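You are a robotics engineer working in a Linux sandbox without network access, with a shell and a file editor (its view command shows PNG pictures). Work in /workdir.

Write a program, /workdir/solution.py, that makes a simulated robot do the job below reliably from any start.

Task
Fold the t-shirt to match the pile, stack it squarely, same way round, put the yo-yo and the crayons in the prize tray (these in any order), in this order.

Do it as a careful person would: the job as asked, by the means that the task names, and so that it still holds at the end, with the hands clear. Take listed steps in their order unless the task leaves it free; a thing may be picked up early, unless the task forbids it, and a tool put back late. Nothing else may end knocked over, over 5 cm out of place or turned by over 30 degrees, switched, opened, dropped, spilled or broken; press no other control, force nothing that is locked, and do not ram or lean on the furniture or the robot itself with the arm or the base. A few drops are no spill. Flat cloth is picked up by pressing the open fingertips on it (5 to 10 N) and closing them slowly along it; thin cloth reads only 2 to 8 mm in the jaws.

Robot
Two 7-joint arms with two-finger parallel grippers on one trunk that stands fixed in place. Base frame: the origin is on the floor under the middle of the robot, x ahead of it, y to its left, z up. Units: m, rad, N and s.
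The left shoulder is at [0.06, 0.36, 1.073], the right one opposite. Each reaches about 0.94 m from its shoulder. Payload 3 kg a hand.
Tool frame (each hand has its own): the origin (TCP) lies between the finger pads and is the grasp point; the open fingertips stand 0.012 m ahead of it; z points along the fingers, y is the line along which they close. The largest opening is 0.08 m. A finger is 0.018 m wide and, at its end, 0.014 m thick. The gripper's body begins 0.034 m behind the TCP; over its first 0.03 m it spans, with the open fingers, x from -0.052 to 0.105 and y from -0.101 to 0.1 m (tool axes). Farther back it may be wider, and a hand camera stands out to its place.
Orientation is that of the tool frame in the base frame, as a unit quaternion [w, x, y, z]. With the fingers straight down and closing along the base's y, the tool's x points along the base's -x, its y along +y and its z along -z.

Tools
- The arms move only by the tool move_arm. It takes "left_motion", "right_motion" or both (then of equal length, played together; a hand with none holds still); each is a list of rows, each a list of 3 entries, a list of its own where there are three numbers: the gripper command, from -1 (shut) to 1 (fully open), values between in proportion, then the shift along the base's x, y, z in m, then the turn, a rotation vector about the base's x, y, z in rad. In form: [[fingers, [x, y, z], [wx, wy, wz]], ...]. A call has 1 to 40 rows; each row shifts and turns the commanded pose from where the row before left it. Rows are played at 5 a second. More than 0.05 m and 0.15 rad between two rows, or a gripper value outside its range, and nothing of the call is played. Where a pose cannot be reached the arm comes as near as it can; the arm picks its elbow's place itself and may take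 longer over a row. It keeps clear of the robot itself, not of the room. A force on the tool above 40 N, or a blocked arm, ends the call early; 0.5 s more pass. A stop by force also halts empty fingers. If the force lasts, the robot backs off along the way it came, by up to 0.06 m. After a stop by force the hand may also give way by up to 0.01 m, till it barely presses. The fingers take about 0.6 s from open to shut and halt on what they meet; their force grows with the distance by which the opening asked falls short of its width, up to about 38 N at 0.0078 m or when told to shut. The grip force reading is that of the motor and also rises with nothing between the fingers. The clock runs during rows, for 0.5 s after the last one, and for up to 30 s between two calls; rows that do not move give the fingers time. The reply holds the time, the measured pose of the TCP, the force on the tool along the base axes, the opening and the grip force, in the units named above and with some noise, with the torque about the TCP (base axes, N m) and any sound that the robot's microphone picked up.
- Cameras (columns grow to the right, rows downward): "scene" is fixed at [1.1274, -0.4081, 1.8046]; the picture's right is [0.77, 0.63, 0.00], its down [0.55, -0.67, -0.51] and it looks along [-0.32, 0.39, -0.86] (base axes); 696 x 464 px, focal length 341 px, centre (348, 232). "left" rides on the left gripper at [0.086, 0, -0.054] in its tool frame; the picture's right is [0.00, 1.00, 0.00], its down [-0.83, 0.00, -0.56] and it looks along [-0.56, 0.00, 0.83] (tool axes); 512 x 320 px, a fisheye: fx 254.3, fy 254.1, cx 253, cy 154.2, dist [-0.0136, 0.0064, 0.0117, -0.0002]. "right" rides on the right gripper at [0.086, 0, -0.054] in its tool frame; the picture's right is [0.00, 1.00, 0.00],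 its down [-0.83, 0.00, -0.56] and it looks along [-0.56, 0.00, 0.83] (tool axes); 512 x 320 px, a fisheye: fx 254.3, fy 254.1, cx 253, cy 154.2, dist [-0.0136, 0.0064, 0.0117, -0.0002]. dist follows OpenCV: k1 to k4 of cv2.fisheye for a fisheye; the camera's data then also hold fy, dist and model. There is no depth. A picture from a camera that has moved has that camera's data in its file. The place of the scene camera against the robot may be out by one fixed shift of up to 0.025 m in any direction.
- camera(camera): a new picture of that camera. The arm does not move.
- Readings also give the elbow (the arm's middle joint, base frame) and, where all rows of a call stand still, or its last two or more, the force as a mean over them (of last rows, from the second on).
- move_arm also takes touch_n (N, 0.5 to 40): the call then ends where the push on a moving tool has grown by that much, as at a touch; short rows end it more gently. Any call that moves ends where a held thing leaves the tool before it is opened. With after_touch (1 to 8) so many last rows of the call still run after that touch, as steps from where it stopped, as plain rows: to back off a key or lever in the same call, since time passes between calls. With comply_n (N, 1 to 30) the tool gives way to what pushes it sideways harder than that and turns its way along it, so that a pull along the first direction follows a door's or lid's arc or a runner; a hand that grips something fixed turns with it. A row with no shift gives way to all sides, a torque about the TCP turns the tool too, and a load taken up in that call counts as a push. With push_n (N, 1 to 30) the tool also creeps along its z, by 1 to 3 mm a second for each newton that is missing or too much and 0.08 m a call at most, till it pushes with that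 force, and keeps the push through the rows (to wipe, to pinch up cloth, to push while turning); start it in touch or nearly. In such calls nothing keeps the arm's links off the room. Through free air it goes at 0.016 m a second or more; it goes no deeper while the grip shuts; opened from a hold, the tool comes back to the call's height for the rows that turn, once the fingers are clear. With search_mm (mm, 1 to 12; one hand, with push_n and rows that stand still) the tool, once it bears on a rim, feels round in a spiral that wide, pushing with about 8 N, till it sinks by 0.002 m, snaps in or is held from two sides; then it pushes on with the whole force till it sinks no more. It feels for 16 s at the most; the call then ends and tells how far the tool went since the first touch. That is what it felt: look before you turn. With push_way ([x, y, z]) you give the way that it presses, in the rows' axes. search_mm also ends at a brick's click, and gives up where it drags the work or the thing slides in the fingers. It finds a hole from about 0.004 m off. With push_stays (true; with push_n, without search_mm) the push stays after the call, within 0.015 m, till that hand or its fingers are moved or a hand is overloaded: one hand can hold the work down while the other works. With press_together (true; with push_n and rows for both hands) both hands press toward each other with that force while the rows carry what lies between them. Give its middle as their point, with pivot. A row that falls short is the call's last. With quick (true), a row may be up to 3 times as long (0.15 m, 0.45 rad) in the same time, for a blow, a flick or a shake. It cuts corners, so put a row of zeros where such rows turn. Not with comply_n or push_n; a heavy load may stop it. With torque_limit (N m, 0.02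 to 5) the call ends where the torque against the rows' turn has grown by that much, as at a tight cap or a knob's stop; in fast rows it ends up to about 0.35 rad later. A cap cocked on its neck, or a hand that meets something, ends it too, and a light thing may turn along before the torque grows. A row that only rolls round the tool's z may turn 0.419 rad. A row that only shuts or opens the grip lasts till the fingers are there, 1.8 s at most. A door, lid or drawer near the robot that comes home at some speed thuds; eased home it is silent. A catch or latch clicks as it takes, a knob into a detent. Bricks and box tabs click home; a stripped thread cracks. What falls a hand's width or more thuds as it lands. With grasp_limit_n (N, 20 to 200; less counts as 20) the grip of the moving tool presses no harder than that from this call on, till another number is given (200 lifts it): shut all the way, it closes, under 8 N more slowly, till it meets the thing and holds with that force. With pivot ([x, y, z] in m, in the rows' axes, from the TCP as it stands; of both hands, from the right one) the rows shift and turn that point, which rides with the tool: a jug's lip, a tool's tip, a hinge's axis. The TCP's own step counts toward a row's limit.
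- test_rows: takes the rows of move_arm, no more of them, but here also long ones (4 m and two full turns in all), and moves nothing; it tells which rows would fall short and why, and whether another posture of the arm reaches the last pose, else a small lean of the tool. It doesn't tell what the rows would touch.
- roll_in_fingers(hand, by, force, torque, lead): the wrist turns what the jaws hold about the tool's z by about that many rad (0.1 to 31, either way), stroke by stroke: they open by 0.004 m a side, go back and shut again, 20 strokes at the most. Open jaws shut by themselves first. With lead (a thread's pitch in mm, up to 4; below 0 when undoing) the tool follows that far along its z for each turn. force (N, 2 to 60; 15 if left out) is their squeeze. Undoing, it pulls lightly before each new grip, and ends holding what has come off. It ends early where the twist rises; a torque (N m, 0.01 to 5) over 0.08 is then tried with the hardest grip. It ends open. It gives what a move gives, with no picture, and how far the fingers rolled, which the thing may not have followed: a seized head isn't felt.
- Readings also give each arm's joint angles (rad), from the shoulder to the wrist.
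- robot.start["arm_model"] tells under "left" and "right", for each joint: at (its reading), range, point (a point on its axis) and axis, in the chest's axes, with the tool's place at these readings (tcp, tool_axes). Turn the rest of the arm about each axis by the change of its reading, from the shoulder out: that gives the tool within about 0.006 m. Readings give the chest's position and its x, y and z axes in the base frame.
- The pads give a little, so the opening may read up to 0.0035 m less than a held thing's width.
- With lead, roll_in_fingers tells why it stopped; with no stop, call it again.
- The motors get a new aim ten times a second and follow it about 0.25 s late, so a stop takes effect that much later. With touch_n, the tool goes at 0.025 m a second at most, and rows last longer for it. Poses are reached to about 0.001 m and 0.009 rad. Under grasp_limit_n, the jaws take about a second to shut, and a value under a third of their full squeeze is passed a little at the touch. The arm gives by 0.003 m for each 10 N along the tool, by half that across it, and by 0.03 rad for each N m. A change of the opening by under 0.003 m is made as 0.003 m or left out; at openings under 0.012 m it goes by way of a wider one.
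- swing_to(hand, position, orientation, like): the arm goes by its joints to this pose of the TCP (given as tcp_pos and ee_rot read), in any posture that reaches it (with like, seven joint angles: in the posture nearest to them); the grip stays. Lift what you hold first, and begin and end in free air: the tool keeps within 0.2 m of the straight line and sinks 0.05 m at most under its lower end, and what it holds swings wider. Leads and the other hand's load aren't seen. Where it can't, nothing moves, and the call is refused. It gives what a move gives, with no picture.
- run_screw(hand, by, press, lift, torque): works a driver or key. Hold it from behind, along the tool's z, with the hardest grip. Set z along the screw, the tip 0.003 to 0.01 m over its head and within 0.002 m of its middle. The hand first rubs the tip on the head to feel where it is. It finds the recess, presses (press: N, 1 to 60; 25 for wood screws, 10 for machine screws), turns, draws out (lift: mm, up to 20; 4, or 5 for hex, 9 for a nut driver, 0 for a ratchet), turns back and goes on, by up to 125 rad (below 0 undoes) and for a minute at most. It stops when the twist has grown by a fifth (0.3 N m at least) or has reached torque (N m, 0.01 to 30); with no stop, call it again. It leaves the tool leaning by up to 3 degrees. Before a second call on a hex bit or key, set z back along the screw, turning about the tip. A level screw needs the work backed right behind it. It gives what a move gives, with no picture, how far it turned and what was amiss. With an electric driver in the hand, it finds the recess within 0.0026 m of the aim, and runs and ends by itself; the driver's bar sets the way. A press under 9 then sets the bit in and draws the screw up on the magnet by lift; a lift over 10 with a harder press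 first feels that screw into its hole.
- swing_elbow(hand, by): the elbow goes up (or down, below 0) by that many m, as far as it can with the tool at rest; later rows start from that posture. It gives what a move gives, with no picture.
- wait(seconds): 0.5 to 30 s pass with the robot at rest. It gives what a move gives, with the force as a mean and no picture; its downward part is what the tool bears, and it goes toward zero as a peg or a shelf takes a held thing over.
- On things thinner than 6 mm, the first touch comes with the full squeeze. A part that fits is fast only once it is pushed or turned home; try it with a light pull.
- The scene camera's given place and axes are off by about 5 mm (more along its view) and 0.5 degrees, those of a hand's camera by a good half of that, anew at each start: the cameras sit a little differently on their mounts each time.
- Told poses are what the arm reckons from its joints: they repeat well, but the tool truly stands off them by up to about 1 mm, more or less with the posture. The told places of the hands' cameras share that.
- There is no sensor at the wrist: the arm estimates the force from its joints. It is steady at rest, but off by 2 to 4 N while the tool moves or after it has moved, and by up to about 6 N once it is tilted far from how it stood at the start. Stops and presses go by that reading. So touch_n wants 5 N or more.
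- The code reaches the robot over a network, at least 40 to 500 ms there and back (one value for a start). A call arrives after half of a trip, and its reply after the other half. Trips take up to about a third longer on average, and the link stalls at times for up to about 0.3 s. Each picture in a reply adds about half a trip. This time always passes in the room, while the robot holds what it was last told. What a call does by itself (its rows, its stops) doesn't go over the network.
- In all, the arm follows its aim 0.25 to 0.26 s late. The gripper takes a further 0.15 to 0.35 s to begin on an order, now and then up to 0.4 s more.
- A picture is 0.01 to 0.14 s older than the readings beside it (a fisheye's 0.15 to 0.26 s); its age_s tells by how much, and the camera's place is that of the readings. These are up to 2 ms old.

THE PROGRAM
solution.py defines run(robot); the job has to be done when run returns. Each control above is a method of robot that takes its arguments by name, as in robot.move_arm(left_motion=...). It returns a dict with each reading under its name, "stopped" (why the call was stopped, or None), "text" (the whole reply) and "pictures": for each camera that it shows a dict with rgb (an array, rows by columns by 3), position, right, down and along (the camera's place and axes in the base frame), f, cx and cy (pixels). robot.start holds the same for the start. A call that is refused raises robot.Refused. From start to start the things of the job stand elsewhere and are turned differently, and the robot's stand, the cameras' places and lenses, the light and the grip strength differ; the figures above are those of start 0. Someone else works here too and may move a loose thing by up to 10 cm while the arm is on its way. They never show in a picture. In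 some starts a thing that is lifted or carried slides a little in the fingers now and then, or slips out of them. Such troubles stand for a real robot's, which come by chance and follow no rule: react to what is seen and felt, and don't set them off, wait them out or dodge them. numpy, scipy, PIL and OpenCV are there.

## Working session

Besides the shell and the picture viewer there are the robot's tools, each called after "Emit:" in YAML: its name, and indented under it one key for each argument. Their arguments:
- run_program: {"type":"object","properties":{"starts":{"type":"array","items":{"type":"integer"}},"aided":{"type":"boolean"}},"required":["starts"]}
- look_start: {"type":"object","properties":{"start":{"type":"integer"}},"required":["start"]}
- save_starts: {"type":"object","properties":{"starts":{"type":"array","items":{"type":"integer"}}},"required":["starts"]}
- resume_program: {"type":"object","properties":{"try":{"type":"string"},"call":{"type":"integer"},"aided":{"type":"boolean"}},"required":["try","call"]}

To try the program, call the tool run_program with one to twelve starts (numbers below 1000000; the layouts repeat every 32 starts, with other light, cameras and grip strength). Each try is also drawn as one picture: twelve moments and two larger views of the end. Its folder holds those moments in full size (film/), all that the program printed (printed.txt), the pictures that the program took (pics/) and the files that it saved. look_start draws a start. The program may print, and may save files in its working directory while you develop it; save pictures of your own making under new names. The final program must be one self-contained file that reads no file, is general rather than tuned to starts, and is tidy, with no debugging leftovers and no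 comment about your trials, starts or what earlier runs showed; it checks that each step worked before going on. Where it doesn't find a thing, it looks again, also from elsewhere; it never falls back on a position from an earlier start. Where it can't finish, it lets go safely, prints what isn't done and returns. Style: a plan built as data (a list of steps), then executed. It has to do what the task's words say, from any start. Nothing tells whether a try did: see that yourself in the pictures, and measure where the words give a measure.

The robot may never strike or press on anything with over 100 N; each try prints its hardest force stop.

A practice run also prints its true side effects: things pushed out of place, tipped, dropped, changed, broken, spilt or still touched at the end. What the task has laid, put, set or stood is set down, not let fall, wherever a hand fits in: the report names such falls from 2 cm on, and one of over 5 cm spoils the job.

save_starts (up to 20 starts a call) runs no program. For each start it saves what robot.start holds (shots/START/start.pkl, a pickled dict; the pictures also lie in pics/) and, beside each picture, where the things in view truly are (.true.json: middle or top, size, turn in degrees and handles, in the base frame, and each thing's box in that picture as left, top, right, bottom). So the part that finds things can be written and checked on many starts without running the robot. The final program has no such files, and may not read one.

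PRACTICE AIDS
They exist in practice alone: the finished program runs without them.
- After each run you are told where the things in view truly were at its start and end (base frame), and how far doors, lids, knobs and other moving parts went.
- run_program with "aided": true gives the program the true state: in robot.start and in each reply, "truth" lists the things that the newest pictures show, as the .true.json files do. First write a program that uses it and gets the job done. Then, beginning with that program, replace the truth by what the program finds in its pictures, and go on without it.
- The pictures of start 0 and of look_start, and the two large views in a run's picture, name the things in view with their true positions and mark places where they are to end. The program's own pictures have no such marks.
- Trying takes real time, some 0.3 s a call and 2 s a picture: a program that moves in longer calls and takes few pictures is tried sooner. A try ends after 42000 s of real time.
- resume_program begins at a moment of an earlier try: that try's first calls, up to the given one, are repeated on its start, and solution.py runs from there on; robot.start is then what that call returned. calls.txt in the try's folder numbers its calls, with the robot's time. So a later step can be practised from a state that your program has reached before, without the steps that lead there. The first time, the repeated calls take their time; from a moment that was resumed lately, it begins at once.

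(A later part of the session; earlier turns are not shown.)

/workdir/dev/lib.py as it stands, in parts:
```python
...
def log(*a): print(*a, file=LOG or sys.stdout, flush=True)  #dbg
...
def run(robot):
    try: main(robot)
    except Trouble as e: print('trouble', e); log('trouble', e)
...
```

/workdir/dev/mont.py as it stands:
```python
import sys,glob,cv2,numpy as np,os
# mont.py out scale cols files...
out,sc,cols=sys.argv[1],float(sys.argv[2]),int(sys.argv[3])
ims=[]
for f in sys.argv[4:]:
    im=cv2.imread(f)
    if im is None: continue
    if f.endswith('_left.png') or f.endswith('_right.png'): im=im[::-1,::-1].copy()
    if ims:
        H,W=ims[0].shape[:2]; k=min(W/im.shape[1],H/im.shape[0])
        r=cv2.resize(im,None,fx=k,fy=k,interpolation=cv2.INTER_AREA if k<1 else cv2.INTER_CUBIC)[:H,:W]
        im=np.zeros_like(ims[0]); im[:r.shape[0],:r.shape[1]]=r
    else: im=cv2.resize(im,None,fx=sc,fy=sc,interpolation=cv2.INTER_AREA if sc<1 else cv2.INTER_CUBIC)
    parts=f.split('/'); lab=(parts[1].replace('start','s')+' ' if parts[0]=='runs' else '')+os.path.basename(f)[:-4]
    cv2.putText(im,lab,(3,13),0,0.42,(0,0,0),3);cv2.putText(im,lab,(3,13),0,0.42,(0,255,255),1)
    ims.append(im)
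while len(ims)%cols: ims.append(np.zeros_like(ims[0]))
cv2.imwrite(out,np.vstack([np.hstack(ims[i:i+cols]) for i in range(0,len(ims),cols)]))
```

View /workdir/tmp/m.png

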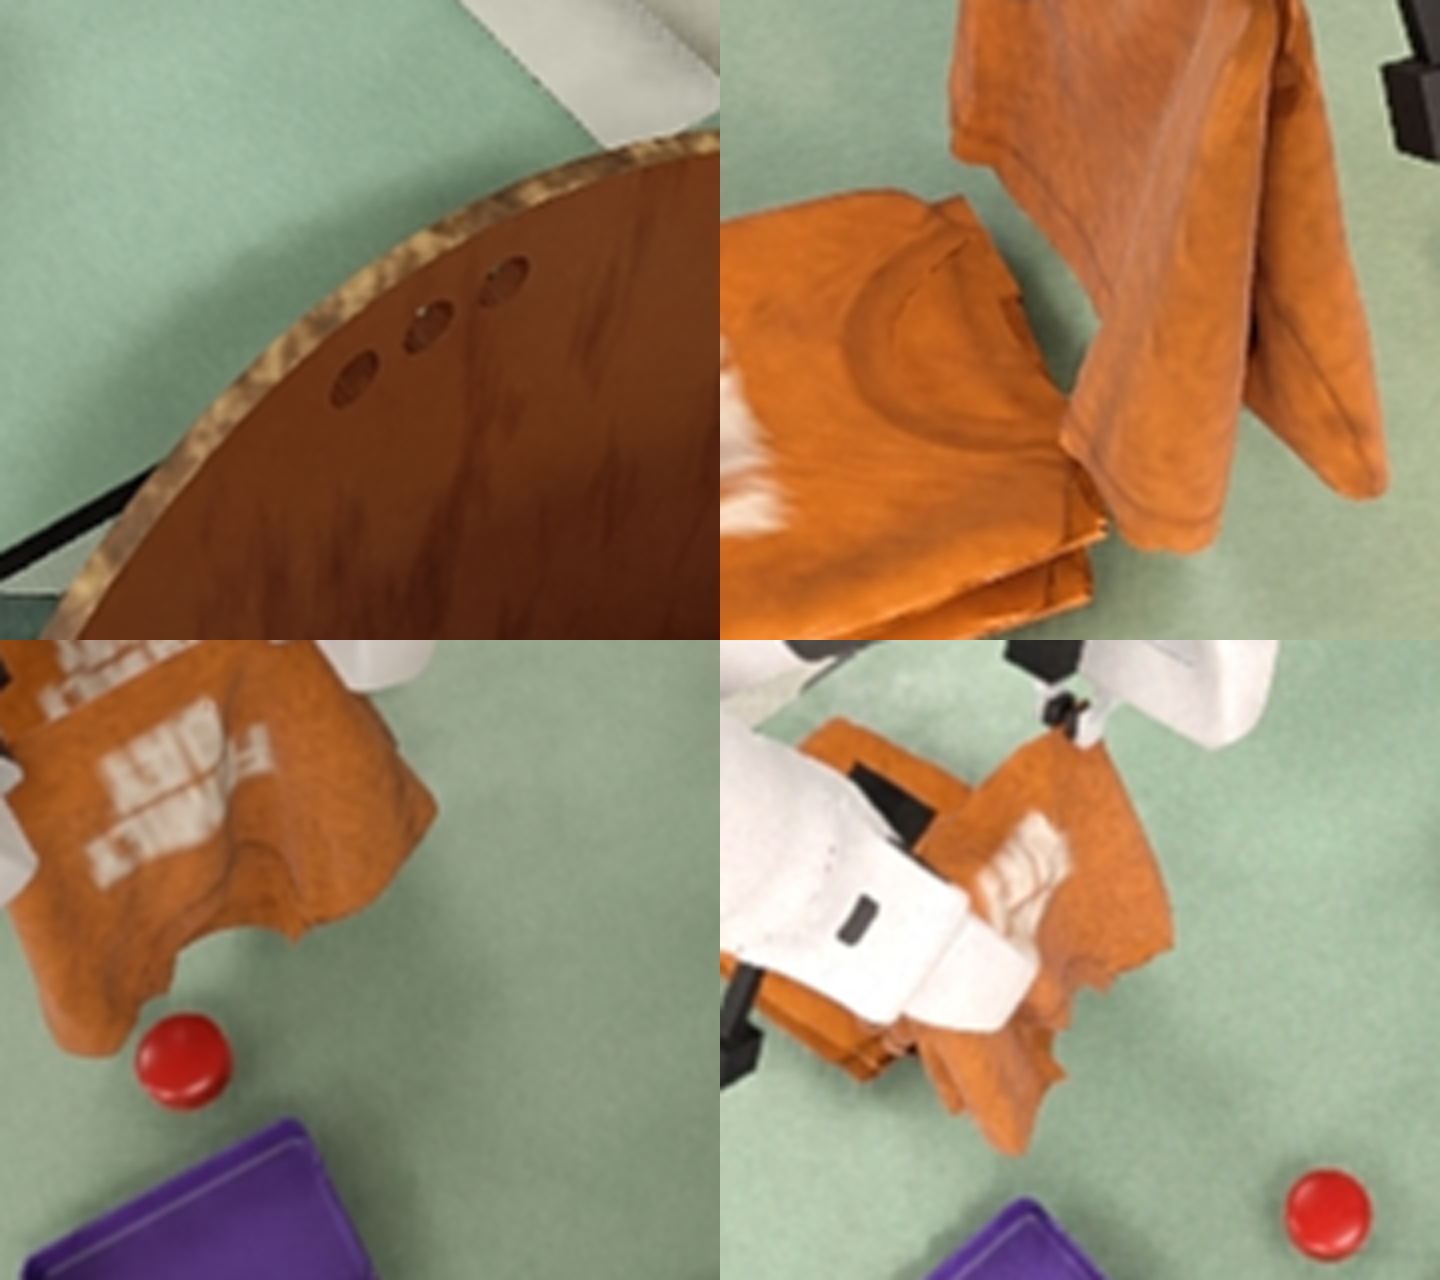

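View /workdir/runs/022_start56/film.png

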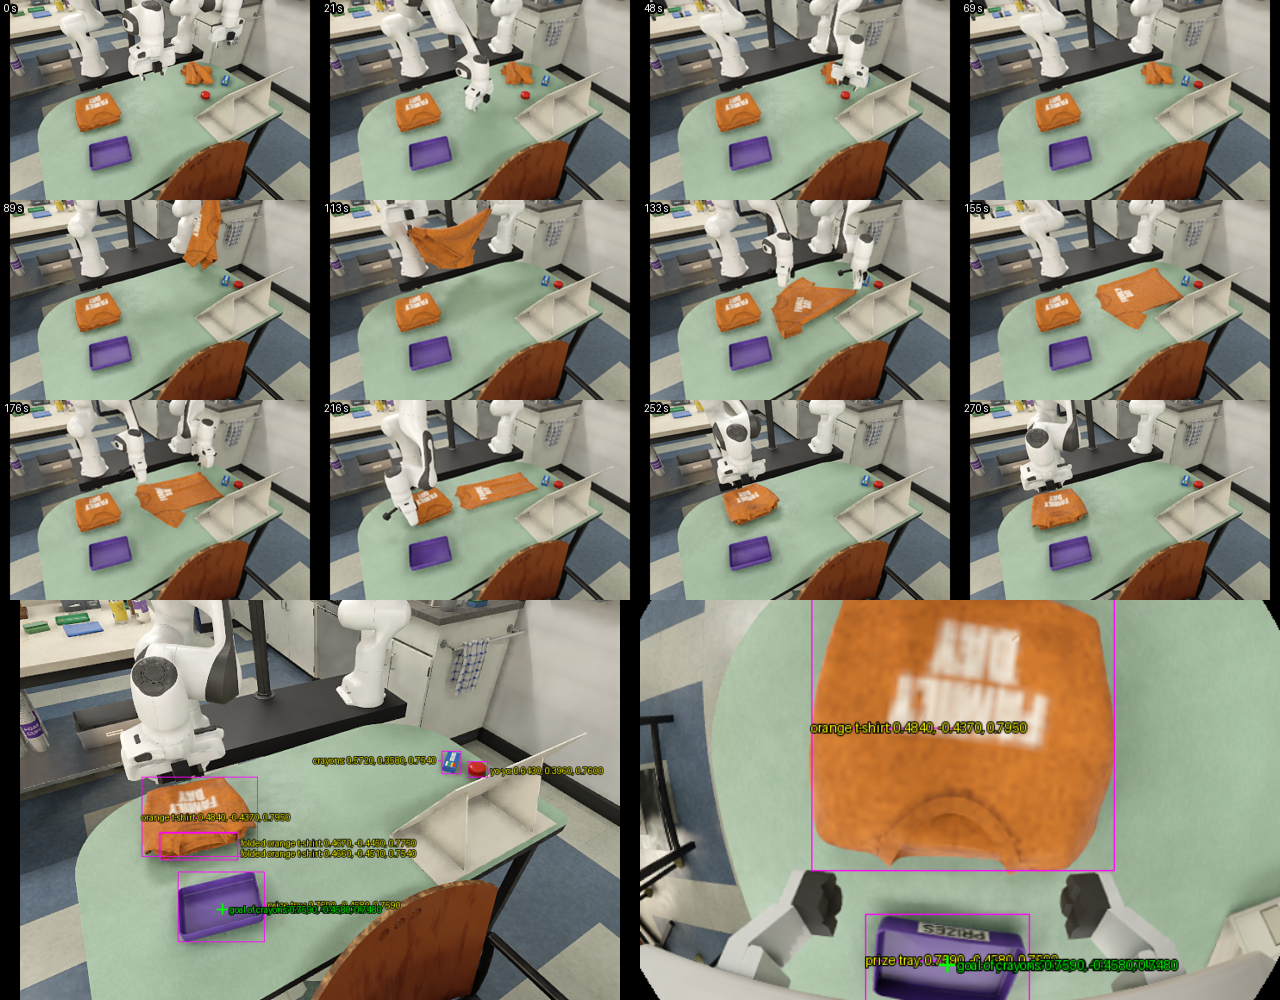

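```bash
cd /workdir; cat dev/e7.py; for d in runs/022_start*; do echo $d $(grep -E "^ *[0-9]+ p0" $d/log.txt | tail -1 | cut -c1-220); done; ls -d runs/01[3-8]_*| tr '\n' ' '
```

```text
def run(robot):
    try: main(robot)
    except Trouble as e: print('trouble', e); log('trouble', e)
def budget(w, t=5600):
    if time.time() - w.arms.t0 > t: raise SystemExit
def retry(w, f, n=3):
    for i in range(n):
        try: return f()
        except Trouble as e:
            log('trouble', e); w.back_off()
            if i == n - 1: raise
def see_box(w, centre, direction, h=0.42):
    s = w.shirt_in(w.look(centre, h))
    core = Box.around(GRID[opened(s.blob, 0.05)]).facing(direction)
    log('   box', core, Box.around(s.outline, core.angle)); save(w, core)
    return core
def save(w, core=None):
    pickle.dump((w.table.__dict__ | {'things': {n: (b.centre, b.size, b.angle) for n, b in w.table.things.items()}}, core and (core.centre, core.size, core.angle)), open('state%d.pkl' % w.arms.calls, 'wb'))
def pair(box, end, inset=(0.02, 0.022)):
    return [box.place((box.size / 2 - inset) * [end, sg]) for sg in (1, -1)]
def see_pile(w, extra=0.0, tag=''):
    old = w.table.things['pile']; p = w.look(old.centre, 0.4); v = p.from_above(w.table.z + 0.75 * w.table.pile_height + extra)
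    blob = things_in(v, 'cloth', old.outside(GRID) < 0.05)[0]; L = lettering(blob, v)
    box = Box.around(GRID[blob]); box = box.facing(0)
    log('pile', box, 'letters', len(L), len(L) and Box.around(L), len(L) and box.local(L.mean(0)))
    draw(w, p, None, along_edges((old if extra else box).corners(), 0.008), w.table.pile_height + extra, old.centre + [0, 0.1], tag=tag); save(w)
    return box
def hem_over(w, strip, pile):
    hinge = strip.place([-0.003, 0])
    w.fold_over(pair(strip, -1), hinge, way(strip.angle), 4)
    return see_box(w, hinge + 0.12 * way(strip.angle), strip.angle, 0.35)
def turn_over(w, b, pile, least):
    d = way(pile.angle)
    for off in np.arange(least, 0.5, 0.02):
        target = Box(pile.place([0, off]), b.size, pile.angle); base = 0.006 + w.table.pile_height * (off < 0.22)
        routes = lay_routes(pair(b, -1)[::-1], np.array(pair(target, -1, (0.034, 0.02))), [0.215] * 2, -d, layers=8, base=base)
        if reach_to_spare('left', routes[0][-1]) < -0.02: continue
        try: paths = w.plan_paths([{h: Grip(way(b.angle), r) for h, r in zip(SIDE, routes)}], 1.4); break
        except Trouble: pass
    else: raise Trouble('no turn over')
    log('offset', off); w.pinch(paths); w.lift_and_lay(paths); w.let_go(paths, -0.02 * d)
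    see_pile(w, 0.012, 'two hands, offset %.2f' % off)
    return target, off
def one_hand(w, b, pile, mode, floor=0.0):
    h = 'right'; H = w.table.pile_height
    loc = (b.size / 2 - 0.022) * {'side': (0, -1), 'fold': (-1, 0)}[mode[0]]; d = turned(unit(loc), pile.angle)
    p, q, turn = b.place(loc), pile.place(loc) - 0.012 * d, wrap(pile.angle - b.angle)
    if mode[1] == 'lift': route, = lay_routes([p], [q], [2 * length(loc) + 0.015], d, turn, 8, H + 0.006)
    else: route = np.array([np.r_[p + f * (q - p), up, f * turn] for f, up in ((0, floor + pinch_height(8)), (0.05, H + mode[1]), (0.6, H + mode[1]), (0.97, H + 0.035), (1, H + 0.028))])
    paths = w.plan_paths([{h: Grip(turned(unit(loc), b.angle), route)}]); w.pinch(paths)
    if mode[1] == 'lift': w.lift_and_lay(paths)
    else: w.arms.move({h: paths[h][1:3]}, speed=0.1, ease=2); snap(w); w.arms.move({h: paths[h][3:]}, speed=0.1, ease=2)
    w.let_go(paths, 0.02 * d)
    see_pile(w, 0.012, str(mode))
def main(robot):
    if os.getcwd().endswith('start88'): Worker.pinch = lambda *a: sys.exit()
    st = int(os.getcwd().split('start')[-1]); k = (list(STARTS) + [st]).index(st); least, mode = STARTS.get(st, STARTS[24])
    w = ToyHandler(robot); w.ease_off = (0.0, 0.005)[k % 2]
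    w.survey(); w.feel_table(); pile = w.table.things['pile']
    w.table.pile_height = w.feel_height(max(pile.corners(0.05), key=lambda c: reach_to_spare('right', c)), w.table.z + 0.06) - w.table.z
    pile = w.table.things['pile'] = see_pile(w); w.half_width = pile.size[1] / 2 - 0.002; log('pile height', w.table.pile_height)
    retry(w, w.clear_work_area, 4)
    def sides(): w.fold_first_side(); return w.fold_second_side()
    see = w.see_shirt
    def see2():
        s = see()
        if time.time() - w.arms.t0 > 4300: raise Trouble('budget')
        return s
    w.see_shirt = see2
    s = retry(w, sides, 2)
    b = hem_over(w, see_box(w, s.place([-0.235, 0]), s.angle), pile); off = 1
    if least is not None:
        b, off = turn_over(w, b, pile, least)
        if off > 0.24: b = see_box(w, b.centre, b.angle, 0.35)
    if off > 0: one_hand(w, b, pile, mode, w.table.pile_height * (off < 0.2))
    w.table.pile_height += 0.025; del w.table.things['shirt']
    for name in TOYS: retry(w, lambda: w.put_in_tray(name), 4)
    w.arms.travel(ASIDE, w.table.z + 0.2)
STARTS = {24: (0, ('side', 0.04)), 32: (0, ('side', 0.04)), 9: (0, ('side', 0.04)), 19: (0.14, ('side', 0.035)), 25: (0.14, ('side', 0.06)), 56: (0.28, ('side', 0.05)),
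          22: (0.28, ('side', 0.1)), 50: (0.28, ('side', 'lift')), 30: (0.28, ('side', 'lift')), 17: (None, ('fold', 'lift')), 20: (None, ('fold', 'lift')), 49: (None, ('fold', 'lift'))}
runs/022_start17 80 p019_left {'centre': [0.567, -0.005, 0.737], 'top_z': 0.754, 'own_corners': [[0.706, 0.246, 0.733], [0.418, 0.234, 0.733], [0.5, -0.105, 0.733], [0.821, -0.13, 0.74]], 'lies_open': 0.82, 'neck': [0.553, -0.226, 0.733
runs/022_start19 120 p025_right {'centre': [0.496, -0.494, 0.794], 'top_z': 0.818, 'own_corners': [[0.574, -0.362, 0.779], [0.619, -0.531, 0.799], [0.544, -0.479, 0.789], [0.566, -0.437, 0.79]], 'lies_open': 0.31, 'neck': [0.611, -0.482,
runs/022_start20 121 p025_right {'centre': [0.441, -0.552, 0.802], 'top_z': 0.827, 'own_corners': [[0.56, -0.469, 0.761], [0.494, -0.617, 0.792], [0.5, -0.584, 0.8], [0.536, -0.512, 0.8]], 'lies_open': 0.32, 'neck': [0.543, -0.588, 0.787
runs/022_start22 120 p025_right {'centre': [0.478, -0.491, 0.8], 'top_z': 0.829, 'own_corners': [[0.556, -0.387, 0.751], [0.544, -0.566, 0.799], [0.482, -0.596, 0.78], [0.576, -0.439, 0.798]], 'lies_open': 0.31, 'neck': [0.591, -0.507, 0
runs/022_start24 120 p026_right {'centre': [0.488, -0.44, 0.788], 'top_z': 0.811, 'own_corners': [[0.573, -0.339, 0.751], [0.585, -0.536, 0.784], [0.544, -0.485, 0.787], [0.577, -0.431, 0.786]], 'lies_open': 0.32, 'neck': [0.599, -0.457,
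runs/022_start25 120 p025_right {'centre': [0.513, -0.464, 0.805], 'top_z': 0.836, 'own_corners': [[0.643, -0.379, 0.8], [0.565, -0.517, 0.796], [0.535, -0.535, 0.813], [0.563, -0.46, 0.796]], 'lies_open': 0.28, 'neck': [0.633, -0.482, 0
runs/022_start30 110 p023_right {'centre': [0.391, -0.459, 0.786], 'top_z': 0.812, 'own_corners': [[0.528, -0.389, 0.778], [0.472, -0.542, 0.776], [0.445, -0.525, 0.801], [0.447, -0.447, 0.779]], 'lies_open': 0.31, 'neck': [0.503, -0.479
runs/022_start32 94 p020_right {'centre': [0.405, -0.409, 0.791], 'top_z': 0.817, 'own_corners': [[0.507, -0.3, 0.774], [0.464, -0.449, 0.783], [0.482, -0.516, 0.754], [0.49, -0.315, 0.789]], 'lies_open': 0.32, 'neck': [0.52, -0.465, 0.
runs/022_start49 122 p025_right {'centre': [0.512, -0.64, 0.791], 'top_z': 0.818, 'own_corners': [[0.628, -0.555, 0.784], [0.609, -0.699, 0.782], [0.559, -0.679, 0.784], [0.583, -0.631, 0.784]], 'lies_open': 0.29, 'neck': [0.625, -0.669,
runs/022_start50 111 p023_right {'centre': [0.512, -0.558, 0.794], 'top_z': 0.82, 'own_corners': [[0.628, -0.449, 0.774], [0.59, -0.671, 0.752], [0.584, -0.595, 0.791], [0.582, -0.522, 0.793]], 'lies_open': 0.34, 'neck': [0.624, -0.569,
runs/022_start56 110 p023_right {'centre': [0.484, -0.437, 0.795], 'top_z': 0.819, 'own_corners': [[0.603, -0.356, 0.769], [0.579, -0.546, 0.788], [0.533, -0.483, 0.795], [0.587, -0.386, 0.794]], 'lies_open': 0.32, 'neck': [0.594, -0.45,
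runs/022_start9 103 p022_right {'centre': [0.435, -0.341, 0.797], 'top_z': 0.827, 'own_corners': [[0.504, -0.226, 0.764], [0.522, -0.353, 0.79], [0.502, -0.448, 0.748], [0.494, -0.301, 0.796]], 'lies_open': 0.32, 'neck': [0.547, -0.331,
runs/013_start50 runs/014_start30 runs/015_start24 runs/016_start17 runs/016_start19 runs/016_start20 runs/016_start22 runs/016_start24 runs/016_start25 runs/016_start30 runs/016_start32 runs/016_start49 runs/016_start50 runs/016_start56 runs/016_start9 runs/017_start88 runs/018_start17 runs/018_start19 runs/018_start20 runs/018_start22 runs/018_start24 runs/018_start25 runs/018_start30 runs/018_start32 runs/018_start49 runs/018_start50 runs/018_start56 runs/018_start9 
```

```bash
cd /workdir; grep -E "^ *[0-9]+ p0" runs/022_start56/log.txt | tail -1; python3 - <<'E'
import subprocess,re
fs=[]
for s in (24,32,9,19,25,56,22,50):
    d='runs/018_start%d'%s; n=[]; last=None
    for l in open(d+'/log.txt'):
        m=re.search(r' p(\d{3})_',l)
        if m: last=m.group(1)
        if l.startswith(('   box',)) or (l.startswith('pile') and n): n.append(last)
    fs+=[d+'/o%s.png'%k for k in (n+['005']*3)[:3]]
subprocess.run(['python3','dev/mont.py','tmp/m.png','0.95','6']+fs)
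E
```

```text
110 p023_right {'centre': [0.484, -0.437, 0.795], 'top_z': 0.819, 'own_corners': [[0.603, -0.356, 0.769], [0.579, -0.546, 0.788], [0.533, -0.483, 0.795], [0.587, -0.386, 0.794]], 'lies_open': 0.32, 'neck': [0.594, -0.45, 0.782]}
```

View /workdir/tmp/m.png

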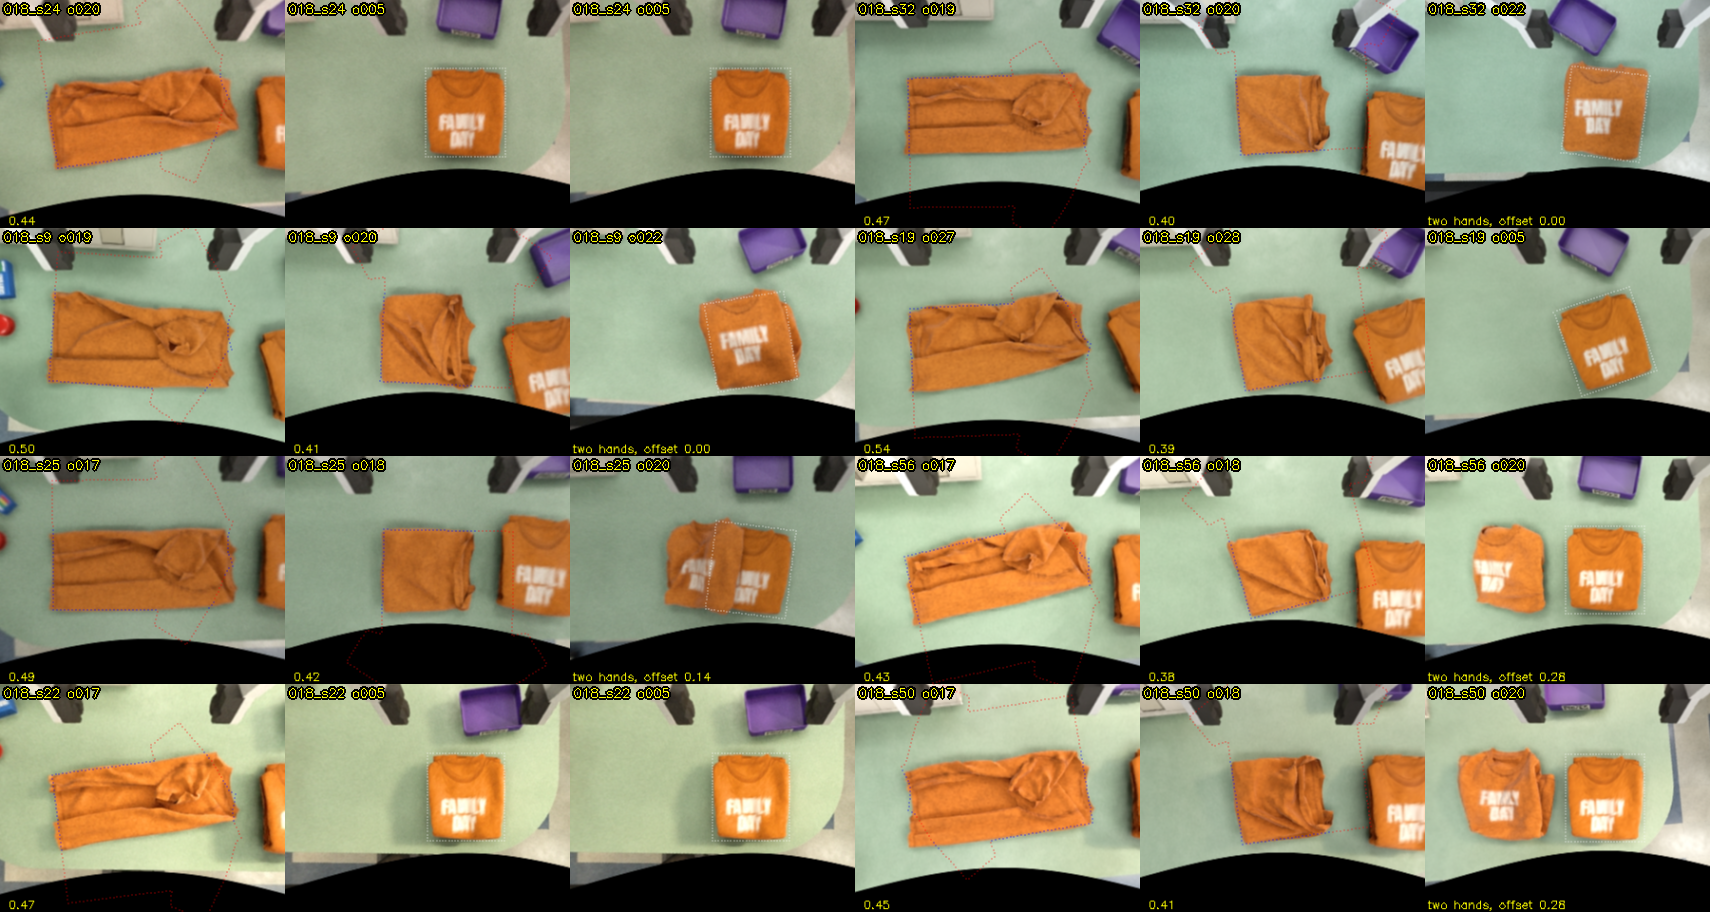

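```bash
cd /workdir; tail -14 runs/022_start17/log.txt | cut -c1-420; echo; sed -n '/^105/,$p' runs/022_start56/log.txt | cut -c1-330 | head -5;  grep -n "strip" -A32 runs/022_start56/log.txt | cut -c1-330; sed -n 104,120p runs/022_start56/calls.txt | cut -c1-100
```

```text
 73 lift_and_l t=204.3 r=1764 r [ 0.85  -0.202  1.123  1.536  0.315  0.061] F[-1.1, -1.0, -1.3] w3.2 q[ 0.3  0.7 -0.1  1.   0.1  1.1 -1.4] l [ 0.863  0.201  1.16   1.161  0.43  -0.089] F[-0.1, -1.6, -0.3] w4.6 q[ 0.7  0.9 -1.   1.   0.8  1.2  1.1]  
 74 pull_taut  t=207.4 r=1813 l [ 0.863  0.218  1.159  1.165  0.431 -0.086] F[-0.5, -4.1, -0.2] w4.6 q[ 0.7  0.9 -1.   1.   0.8  1.2  1.1] r [ 0.849 -0.22   1.123  1.536  0.315  0.064] F[0.7, 2.6, 0.8] w3.2 q[ 0.3  0.7 -0.1  1.1  0.1  1.1 -1.4] stopped in row 10 (right hand): the force on the tool changed by as mu 
   taut [np.float64(0.0168), np.float64(0.0183)]
 76 lift_and_l t=212.3 r=1921 r [ 0.452 -0.204  0.754  1.534 -0.002 -0.007] F[-0.8, 2.4, 0.2] w3.2 q[ 0.4  0.4 -0.   2.6  0.1  0.1 -1.2] l [ 0.428  0.23   0.755  1.165  0.007 -0.003] F[0.8, -2.8, 2.0] w4.6 q[ 1.3  0.6 -0.7  2.6  1.2  0.4  0.6]  
 77 let_go     t=213.5 r=1947 r [ 0.452 -0.204  0.754  1.534 -0.002 -0.007] F[-0.6, -0.5, -0.1] w24.1 q[ 0.4  0.4 -0.   2.6  0.1  0.1 -1.2] l [ 0.429  0.23   0.755  1.165  0.007 -0.003] F[1.0, -1.8, 2.2] w24.5 q[ 1.3  0.6 -0.7  2.6  1.2  0.4  0.6]  
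 78 let_go     t=214.7 r=1970 r [ 0.432 -0.204  0.804  1.534 -0.002 -0.007] F[-0.1, -2.1, 1.7] w24.1 q[ 0.5  0.2 -0.1  2.7  0.   0.2 -1.2] l [ 0.408  0.231  0.805  1.165  0.005 -0.004] F[0.0, 0.8, 0.6] w24.5 q[ 1.5  0.3 -1.   2.7  0.9  0.3  0.9]  
 79 travel     t=219.9 r=1975 r [ 0.42  -0.58   1.251  0.002 -0.198  0.004] F[0.8, -1.1, -0.3] w24.1 q[-0.1 -0.3 -0.3  1.9 -0.2  1.7 -0.4] l [ 0.587  0.064  1.26   0.    -0.226  0.006] F[-0.7, -1.0, -0.2] w80.1 q[ 0.7  0.4 -0.3  1.   0.2  2.   0.4]  
 80 p019_left {'centre': [0.567, -0.005, 0.737], 'top_z': 0.754, 'own_corners': [[0.706, 0.246, 0.733], [0.418, 0.234, 0.733], [0.5, -0.105, 0.733], [0.821, -0.13, 0.74]], 'lies_open': 0.82, 'neck': [0.553, -0.226, 0.733]}
   flat? True 0.2052187745074531 1.0 1.0 [np.float64(1.0), np.float64(0.0)]
fold_under -1 False 0.0010047855862851673 [-0.046 -0.107 -0.449 -0.099]
   path cost [(np.float64(0.03), 0.01, 0.02)]
 81 test [array([-1.594, -0.   , -0.   ]), array([1.547, 0.   , 0.   ])] every row is in reach
 82 travel     t=227.6 r=1985 l [ 0.518 -0.059  1.054 -0.864 -0.115 -0.02 ] F[-0.1, -0.4, 1.3] w35.3 q[-0.3  0.7  1.3  1.7 -0.6  1.3  0.3] r [ 0.446 -0.169  1.048  0.798 -0.094  0.028] F[-0.3, -0.2, 0.3] w35.0 q[ 0.3 -0.3  0.1  2.4  0.1  1.1 -0.4] stopped in row 14 (right hand): the force on the tool passed its limit ['left hand out of reach, approached as far as the arm can: row 14 (row 14: the arm would meet the ot
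trouble a move ended early (stopped in row 14 (right hand): the force on the tool passed its limit at 50 N (the readings are from after the stop) (hand on the other arm); the commanded pose is now the measured one)

105 travel     t=256.6 r=2657 l [ 0.419  0.58   1.25   0.002 -0.196 -0.004] F[-1.7, 0.0, 0.0] w24.3 q[ 0.6 -0.5 -0.8  1.9 -0.4  1.8 -0.2] r [ 0.423 -0.241  0.841  1.717  0.071 -0.496] F[0.7, -0.8, 1.8] w80.2 q[ 1.6  0.2 -1.1  2.7 -0.4  0.6 -0.8]  
106 push_pile  t=258.8 r=2707 r [ 0.423 -0.241  0.762  1.721  0.077 -0.49 ] F[1.3, 0.6, 2.2] w80.2 q[ 1.3  0.5 -0.8  2.6 -0.2  0.3 -0.9]  
107 push_pile  t=263.9 r=2885 r [ 0.465 -0.329  0.762  1.571  0.    -0.503] F[0.1, 2.8, 1.7] w80.2 q[ 1.1  0.6 -0.8  2.6 -0.2  0.3 -1. ]  
108 push_pile  t=265.7 r=2939 r [ 0.465 -0.305  0.842  1.572  0.003 -0.497] F[-0.4, -0.1, -0.1] w80.2 q[ 1.4  0.3 -1.1  2.6 -0.4  0.6 -0.9]  
109 travel     t=269.7 r=2995 l [ 0.42   0.58   1.25  -0.008 -0.204  0.001] F[-0.7, 1.7, 0.6] w24.3 q[ 0.6 -0.5 -0.8  1.9 -0.4  1.8 -0.2] r [ 0.532 -0.448  0.962  0.    -0.368  0.004] F[0.3, -0.2, 1.4] w80.2 q[ 1.   0.4 -1.2  2.1  0.3  1.3 -0.4]  
103:   strip Box(centre=array([0.495, 0.028]), size=array([0.494, 0.212]), angle=np.float64(-1.651532183683846)) -0.001347587250680152 [np.float64(0.07782623238369062), np.float64(-0.08230954993834262)] widths [np.float64(0.198), np.float64(0.198), np.float64(0.202), np.float64(0.204), np.float64(0.211)] print [0.091 0.002]
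104-   path cost [(np.float64(0.84), 0.43, 0.41)]
105- 84 test [array([-3.222, -0.399,  0.032]), array([-0.081,  0.399, -0.032])] every row is in reach
106-berth Box(centre=array([ 0.452, -0.389]), size=array([0.23 , 0.208]), angle=np.float64(0.15))
107-push right [ 0.517 -0.561  0.76   1.571  0.     0.   ] [ 0.513 -0.494  0.76   1.721 -0.     0.   ] 0.0
108- 85 test [array([1.571, 0.   , 0.   ])] every row is in reach
109- 86 travel     t=208.9 r=2203 l [ 0.42   0.58   1.25  -0.004 -0.204 -0.002] F[-2.8, 0.9, 0.8] w79.4 q[ 0.  -0.3 -0.4  1.9 -0.2  1.7 -0.4] r [ 0.517 -0.586  0.84   1.571  0.001 -0.004] F[1.2, -0.2, 1.6] w79.8 q[ 0.4  0.5 -0.8  2.3  0.6  0.6 -2.5]  
110- 87 push_pile  t=211.1 r=2205 r [ 0.517 -0.587  0.759  1.571 -0.001  0.004] F[-0.6, -1.7, 1.2] w79.8 q[ 0.2  0.6 -0.6  2.3  0.8  0.5 -2.6]  
111- 88 push_pile  t=216.1 r=2215 r [ 0.513 -0.493  0.76   1.721  0.002 -0.001] F[0.5, -1.9, -1.4] w79.8 q[ 0.4  0.6 -0.5  2.4  0.8  0.4 -2.6]  
112- 89 push_pile  t=217.8 r=2217 r [ 0.518 -0.519  0.84   1.721  0.002 -0.001] F[-0.4, -0.5, -0.2] w79.8 q[ 0.5  0.4 -0.8  2.4  0.6  0.5 -2.5]  
113- 90 travel     t=222.0 r=2221 l [ 0.42   0.58   1.25  -0.    -0.198 -0.004] F[-2.2, 1.2, -1.3] w79.4 q[ 0.  -0.3 -0.4  1.9 -0.2  1.7 -0.4] r [ 0.513 -0.389  1.064  0.004 -0.366  0.001] F[0.1, -1.1, -0.1] w79.8 q[ 1.  -0.1 -1.1  2.1 -0.1  1.5  0. ]  
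114- 91 p019_right {'centre': [0.496, 0.01, 0.752], 'top_z': 0.773, 'own_corners': [[0.545, 0.258, 0.745], [0.487, 0.251, 0.752], [0.483, -0.096, 0.745], [0.445, -0.114, 0.754]], 'lies_open': 0.52, 'neck': [0.481, -0.207, 0.745]}
115-pile Box(centre=array([ 0.452, -0.383]), size=array([0.232, 0.209]), angle=np.float64(0.15037142949920268))
116-   path cost [(np.float64(0.84), 0.43, 0.41)]
117- 92 test [array([-3.222, -0.399,  0.032]), array([-0.081,  0.399, -0.032])] every row is in reach
118- 93 travel     t=230.4 r=2230 l [ 0.573  0.023  0.811 -3.219 -0.4    0.03 ] F[-2.6, 0.4, 0.2] w35.3 q[ 0.6  0.7 -0.   1.6  0.2  1.2 -2.8] r [ 0.413  0.037  0.811 -0.08   0.398 -0.034] F[0.0, -0.5, -0.4] w35.0 q[ 1.4  0.5 -0.5  2.4 -0.6  0.2  1.6]  
119- 94 pinch      t=232.4 r=2252 l [ 0.573  0.023  0.763 -3.217 -0.398  0.029] F[-5.2, 1.7, 4.2] w35.3 q[ 0.6  0.8 -0.   1.6  0.2  1.1 -2.8] r [ 0.413  0.036  0.762 -0.078  0.398 -0.034] F[0.6, -0.9, 4.0] w35.0 q[ 1.4  0.6 -0.5  2.3 -0.6  0.1  1.7]  
120- 95 pinch      t=234.4 r=2306 l [ 0.573  0.023  0.763 -3.227 -0.4    0.033] F[-3.9, 0.0, 4.4] w3.4 q[ 0.6  0.8 -0.   1.6  0.2  1.1 -2.8] r [ 0.413  0.036  0.763 -0.084  0.404 -0.029] F[-0.4, -0.1, 6.1] w4.6 q[ 1.4  0.6 -0.6  2.3 -0.6  0.1  1.7]  
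121- 96 lift_and_l t=239.9 r=2447 l [ 0.596 -0.276  1.03  -1.421  0.064 -0.395] F[-0.3, -0.1, 0.1] w3.0 q[ 1.   0.8 -0.2  1.   0.4  1.  -0.8] r [ 0.621 -0.443  1.03   1.717 -0.057  0.39 ] F[0.0, -0.7, -1.5] w3.8 q[ 1.6 -1.  -1.6  1.9 -0.6  1.3 -1.5]  
122- 98 lift_and_l t=243.7 r=2562 l [ 0.352 -0.313  0.813 -1.415  0.058 -0.394] F[-0.6, -0.7, 1.4] w3.0 q[ 1.3  0.8 -0.1  1.7  0.6  0.3 -0.7] r [ 0.378 -0.479  0.813  1.724 -0.06   0.397] F[0.8, -2.9, 3.6] w4.2 q[ 1.  -1.  -1.8  2.7 -1.   0.9 -1.6]  
123- 99 let_go     t=244.9 r=2602 l [ 0.352 -0.313  0.813 -1.415  0.058 -0.394] F[-1.1, -0.4, 1.6] w24.3 q[ 1.3  0.8 -0.1  1.7  0.6  0.3 -0.7] r [ 0.378 -0.479  0.813  1.724 -0.06   0.397] F[0.2, -1.5, 0.7] w23.9 q[ 1.  -1.  -1.8  2.7 -1.   0.9 -1.6]  
124-100 let_go     t=246.0 r=2635 l [ 0.333 -0.315  0.862 -1.415  0.061 -0.394] F[0.5, -0.1, 0.7] w24.3 q[ 1.4  0.7 -0.2  1.8  0.5  0.4 -0.6] r [ 0.357 -0.482  0.862  1.724 -0.06   0.397] F[-0.4, -0.8, -1.8] w23.9 q[ 0.8 -1.  -1.6  2.7 -0.9  1.  -1.6]  
125-101 travel     t=251.8 r=2650 l [ 0.42   0.579  1.25   0.002 -0.196 -0.004] F[-2.5, 0.1, -1.5] w24.3 q[ 0.6 -0.5 -0.8  1.9 -0.4  1.8 -0.2] r [ 0.514 -0.383  0.962  0.006 -0.372 -0.003] F[-0.6, -1.7, 0.6] w80.2 q[ 1.8 -0.3 -1.8  2.2 -0.3  1.2  0.2]  
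126-102 p021_right {'centre': [0.471, -0.368, 0.796], 'top_z': 0.823, 'own_corners': [[0.568, -0.258, 0.771], [0.588, -0.451, 0.789], [0.529, -0.401, 0.795], [0.559, -0.295, 0.795]], 'lies_open': 0.32, 'neck': [0.581, -0.354, 0.783]}
127-final Box(centre=array([ 0.452, -0.383]), size=array([0.232, 0.209]), angle=np.float64(0.15037142949920268))
128-push right [ 0.427 -0.266  0.762  1.721  0.075 -0.494] [ 0.465 -0.329  0.762  1.571  0.    -0.5  ] 0.0
129-104 test [array([ 1.721,  0.075, -0.494])] every row is in reach
130-105 travel     t=256.6 r=2657 l [ 0.419  0.58   1.25   0.002 -0.196 -0.004] F[-1.7, 0.0, 0.0] w24.3 q[ 0.6 -0.5 -0.8  1.9 -0.4  1.8 -0.2] r [ 0.423 -0.241  0.841  1.717  0.071 -0.496] F[0.7, -0.8, 1.8] w80.2 q[ 1.6  0.2 -1.1  2.7 -0.4  0.6 -0.8]  
131-106 push_pile  t=258.8 r=2707 r [ 0.423 -0.241  0.762  1.721  0.077 -0.49 ] F[1.3, 0.6, 2.2] w80.2 q[ 1.3  0.5 -0.8  2.6 -0.2  0.3 -0.9]  
132-107 push_pile  t=263.9 r=2885 r [ 0.465 -0.329  0.762  1.571  0.    -0.503] F[0.1, 2.8, 1.7] w80.2 q[ 1.1  0.6 -0.8  2.6 -0.2  0.3 -1. ]  
133-108 push_pile  t=265.7 r=2939 r [ 0.465 -0.305  0.842  1.572  0.003 -0.497] F[-0.4, -0.1, -0.1] w80.2 q[ 1.4  0.3 -1.1  2.6 -0.4  0.6 -0.9]  
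134-109 travel     t=269.7 r=2995 l [ 0.42   0.58   1.25  -0.008 -0.204  0.001] F[-0.7, 1.7, 0.6] w24.3 q[ 0.6 -0.5 -0.8  1.9 -0.4  1.8 -0.2] r [ 0.532 -0.448  0.962  0.    -0.368  0.004] F[0.3, -0.2, 1.4] w80.2 q[ 1.   0.4 -1.2  2.1  0.3  1.3 -0.4]  
135-110 p023_right {'centre': [0.484, -0.437, 0.795], 'top_z': 0.819, 'own_corners': [[0.603, -0.356, 0.769], [0.579, -0.546, 0.788], [0.533, -0.483, 0.795], [0.587, -0.386, 0.794]], 'lies_open': 0.32, 'neck': [0.594, -0.45, 0.782]}
104 252.2 s test_rows
105 256.6 s move_arm
106 258.8 s move_arm
107 263.9 s move_arm
108 265.7 s move_arm
109 269.7 s move_arm
110 269.8 s camera
111 270.0 s camera
```

```bash
cd /workdir; for s in 32 9 25 56 50; do echo "018 $s $(grep 'table z' runs/018_start$s/log.txt)"; grep -A5 "^offset" runs/018_start$s/log.txt | grep -E "pinch|lift" | cut -c1-260 | head -3; done; for s in 24 32 9 19 25 56 22 50 30 20 49; do echo "022 $s $(grep 'table z' runs/022_start$s/log.txt | cut -c1-14)" $(grep -E "pinch|lift_and" runs/022_start$s/log.txt | tail -3 | head -2 | grep -oE "\[ ?-?0\.[0-9]+ +-?0\.[0-9]* +[01]\.[0-9]+|F\[[^]]*\] w[0-9.]+" | tr '\n' ' '); done
```

```text
018 32 table z 0.7372802463892031
103 pinch      t=271.7 r=2815 l [ 0.384  0.015  0.76  -0.006  0.407 -0.003] F[-0.6, 2.0, 3.9] w34.7 g0 r [ 0.546  0.016  0.761 -0.002 -0.399 -0.006] F[0.4, -1.3, 5.3] w34.7 g0  
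104 pinch      t=273.5 r=2890 l [0.384 0.015 0.76  0.002 0.409 0.   ] F[-0.7, 1.6, 6.1] w6.3 g25 r [ 0.546  0.015  0.762  0.    -0.399  0.   ] F[0.4, -1.0, 6.6] w7.3 g24  
105 lift_and_l t=279.0 r=3062 l [ 0.568 -0.333  1.026 -1.7    0.064 -0.545] F[-1.9, -0.6, 2.3] w5.3 g21 r [ 0.547 -0.497  1.024 -1.695  0.044  0.394] F[0.7, 1.0, -0.9] w5.9 g24  
018 9 table z 0.7467582312697961
103 pinch      t=282.2 r=2962 l [ 0.387  0.068  0.769  0.006  0.403 -0.003] F[-1.0, -1.1, 2.1] w35.1 g0 r [ 0.583  0.068  0.769  3.144 -0.397 -0.004] F[-0.6, -1.4, 2.2] w35.1 g0  
104 pinch      t=284.8 r=3047 l [ 0.387  0.068  0.769  0.006  0.405 -0.005] F[-0.1, -1.3, 1.5] w4.3 g27 r [ 0.583  0.067  0.769  3.146 -0.397 -0.003] F[0.1, -1.8, 2.3] w5.9 g23  
105 lift_and_l t=290.0 r=3202 l [ 0.566 -0.216  1.036 -1.413  0.064 -0.39 ] F[-2.0, -2.2, -1.7] w4.0 g25 r [ 0.597 -0.413  1.037  1.727 -0.063  0.391] F[0.7, 1.0, -3.8] w5.4 g21  
018 25 table z 0.7477582321002186
 93 pinch      t=274.4 r=2986 l [ 0.42  -0.085  0.771  0.372  0.376  0.145] F[-0.9, -0.9, 1.9] w35.6 g0 r [ 0.593 -0.085  0.77   3.144 -0.401 -0.002] F[-0.5, 3.0, 2.2] w34.9 g0  
 94 pinch      t=277.8 r=3103 l [ 0.42  -0.085  0.771  0.368  0.375  0.143] F[1.2, 0.4, 3.2] w6.1 g24 r [ 0.594 -0.085  0.771  3.144 -0.399  0.002] F[-0.3, 3.6, 4.0] w7.9 g24  
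 95 lift_and_l t=283.6 r=3306 l [ 0.71  -0.257  1.036 -1.321  0.396 -0.674] F[-0.6, -0.4, -1.7] w5.8 g23 r [ 0.687 -0.433  1.037  1.451  0.045  0.398] F[-0.5, 2.8, 0.4] w6.5 g29  
018 56 table z 0.7437860186533397
 93 pinch      t=241.5 r=2659 l [ 0.418 -0.079  0.766  0.202  0.397  0.073] F[-0.2, 1.7, 2.4] w35.0 g0 r [ 0.572 -0.048  0.766  0.571 -0.327 -0.216] F[2.0, 0.1, 5.4] w35.3 g0  
 94 pinch      t=243.5 r=2774 l [ 0.418 -0.079  0.765  0.2    0.395  0.074] F[-0.9, 1.4, 2.6] w4.6 g26 r [ 0.572 -0.049  0.766  0.571 -0.331 -0.217] F[1.5, -0.2, 4.4] w7.6 g24  
 95 lift_and_l t=248.8 r=2971 l [ 0.637 -0.089  0.995 -1.572 -0.002 -0.403] F[-0.9, 0.0, 0.6] w3.4 g23 r [ 0.636 -0.249  0.993 -1.202 -0.143  0.379] F[-1.1, -1.9, 0.7] w6.8 g27  
018 50 table z 0.7446688113515282
 93 pinch      t=252.0 r=2869 l [ 0.429 -0.144  0.768  0.076  0.4    0.029] F[1.0, 0.7, 5.1] w34.5 g0 r [ 0.602 -0.13   0.767  0.08  -0.394 -0.032] F[0.3, -1.3, 2.3] w35.0 g0  
 94 pinch      t=254.4 r=2961 l [ 0.429 -0.144  0.768  0.08   0.404  0.028] F[1.1, 0.8, 4.5] w2.2 g44 r [ 0.602 -0.13   0.768  0.08  -0.398 -0.032] F[0.0, -1.1, 2.4] w7.0 g25  
 95 lift_and_l t=259.6 r=3106 l [ 0.68  -0.19   0.995 -1.568  0.019 -0.412] F[-0.8, -0.1, 0.0] w2.2 g26 r [ 0.68  -0.368  0.995 -1.566 -0.002  0.394] F[-0.1, 1.2, -2.1] w5.7 g27  
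022 24 table z 0.7369 [ 0.571 0.026 0.755 F[0.5, -0.8, 3.6] w2.2 [ 0.3 0.9 0.3 [ 0.422 0.044 0.754 F[-2.1, -0.2, 4.8] w5.0 [ 0.6 -0.281 1.024 F[-1.1, -0.1, -2.5] w2.2 [ 0.8 0.9 0.1 [ 0.622 -0.439 1.024 F[0.5, 1.5, 1.3] w4.5
022 32 table z 0.7374 [ 0.596 0.009 0.756 F[-1.0, -0.3, 5.5] w2.3 [0.455 0.006 0.754 F[0.0, -0.9, 4.2] w3.3 [ 0.562 -0.341 1.022 F[-1.2, -1.8, 0.1] w2.3 [ 0.542 -0.488 1.023 F[0.4, 1.2, -1.3] w3.3
022 9 table z 0.7468 [ 0.604 0.084 0.765 F[-1.3, -2.0, 5.4] w3.7 [0.474 0.106 0.766 F[0.1, 0.6, 2.7] w3.4 [ 0.4 0.8 0.5 [ 0.563 -0.245 1.032 F[-0.6, -0.8, -1.7] w3.3 [ 0.6 0.6 0.4 [ 0.586 -0.385 1.032 F[0.0, 1.1, -2.7] w3.3
022 19 table z 0.7425 [ 0.63 -0.022 0.762 F[-0.8, -1.5, 5.5] w3.5 [ 0.487 -0.008 0.761 F[-0.1, 0.9, 5.3] w5.2 [ 0.56 -0.295 1.028 F[-0.3, 0.5, -0.4] w3.2 [ 0.626 -0.432 1.029 F[-1.0, 0.8, -1.5] w4.6
022 25 table z 0.7478 [ 0.615 0.029 0.767 F[-1.6, -1.8, 4.9] w6.5 [ 0.48 0.042 0.767 F[-0.9, 0.8, 4.0] w3.6 [ 0.634 -0.26 1.034 F[-0.3, 1.0, -0.8] w5.4 [ 0.665 -0.401 1.035 F[-0.9, 2.5, 0.7] w3.6
022 56 table z 0.7438 [ 0.573 0.023 0.763 F[-3.9, 0.0, 4.4] w3.4 [ 0.413 0.036 0.763 F[-0.4, -0.1, 6.1] w4.6 [ 0.596 -0.276 1.03 F[-0.3, -0.1, 0.1] w3.0 [ 0.621 -0.443 1.03 F[0.0, -0.7, -1.5] w3.8
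022 22 table z 0.7501 [ 0.626 0.004 0.769 F[0.3, -1.3, 5.6] w2.2 [ 0.49 0.006 0.768 F[1.4, 1.9, 2.7] w3.4 [ 0.2 0.6 0.4 [ 0.588 -0.3 1.035 F[-1.4, 1.8, 2.8] w2.1 [ 0.614 -0.441 1.037 F[1.0, 1.9, -0.4] w3.2 [-0.4 0.2 0.1
022 50 table z 0.7444 [ 0.612 0.008 0.764 F[0.5, -0.5, 6.3] w3.7 [0.456 0.008 0.763 F[1.7, -0.7, 4.0] w3.2 [ 0.589 -0.288 1.03 F[0.1, 0.9, 0.4] w3.5 [ 0.634 -0.447 1.031 F[-1.0, 0.3, -1.2] w3.0
022 30 table z 0.7333 [ 0.6 -0.015 0.753 F[1.1, 1.2, 3.9] w5.6 [ 0.443 -0.01 0.752 F[-0.4, 1.2, 4.0] w3.0 [ 0.548 -0.318 1.019 F[0.3, 0.8, -1.1] w5.0 [ 0.7 0.9 0.4 [ 0.548 -0.484 1.02 F[-1.8, 1.2, -0.3] w2.9 [-0.4 0.1 0.1
022 20 table z 0.7493 [ 0.563 -0.032 0.768 F[-3.1, -0.8, 3.6] w2.4 [ 0.417 -0.012 0.768 F[1.4, 0.9, 5.9] w3.2 [ 0.535 -0.326 1.036 F[1.0, -2.9, -0.1] w2.2 [ 0.573 -0.476 1.035 F[0.5, 0.7, 0.4] w3.2
022 49 table z 0.7377 [ 0.646 -0.015 0.757 F[1.0, 3.0, 4.0] w5.5 [ 0.514 0.011 0.757 F[-2.1, 0.2, 5.0] w5.8 [ 0.581 -0.293 1.022 F[0.6, 3.6, 0.1] w4.2 [ 0.639 -0.423 1.022 F[-0.1, 0.8, 0.3] w5.1 [-0.3 0.3 0.1
```

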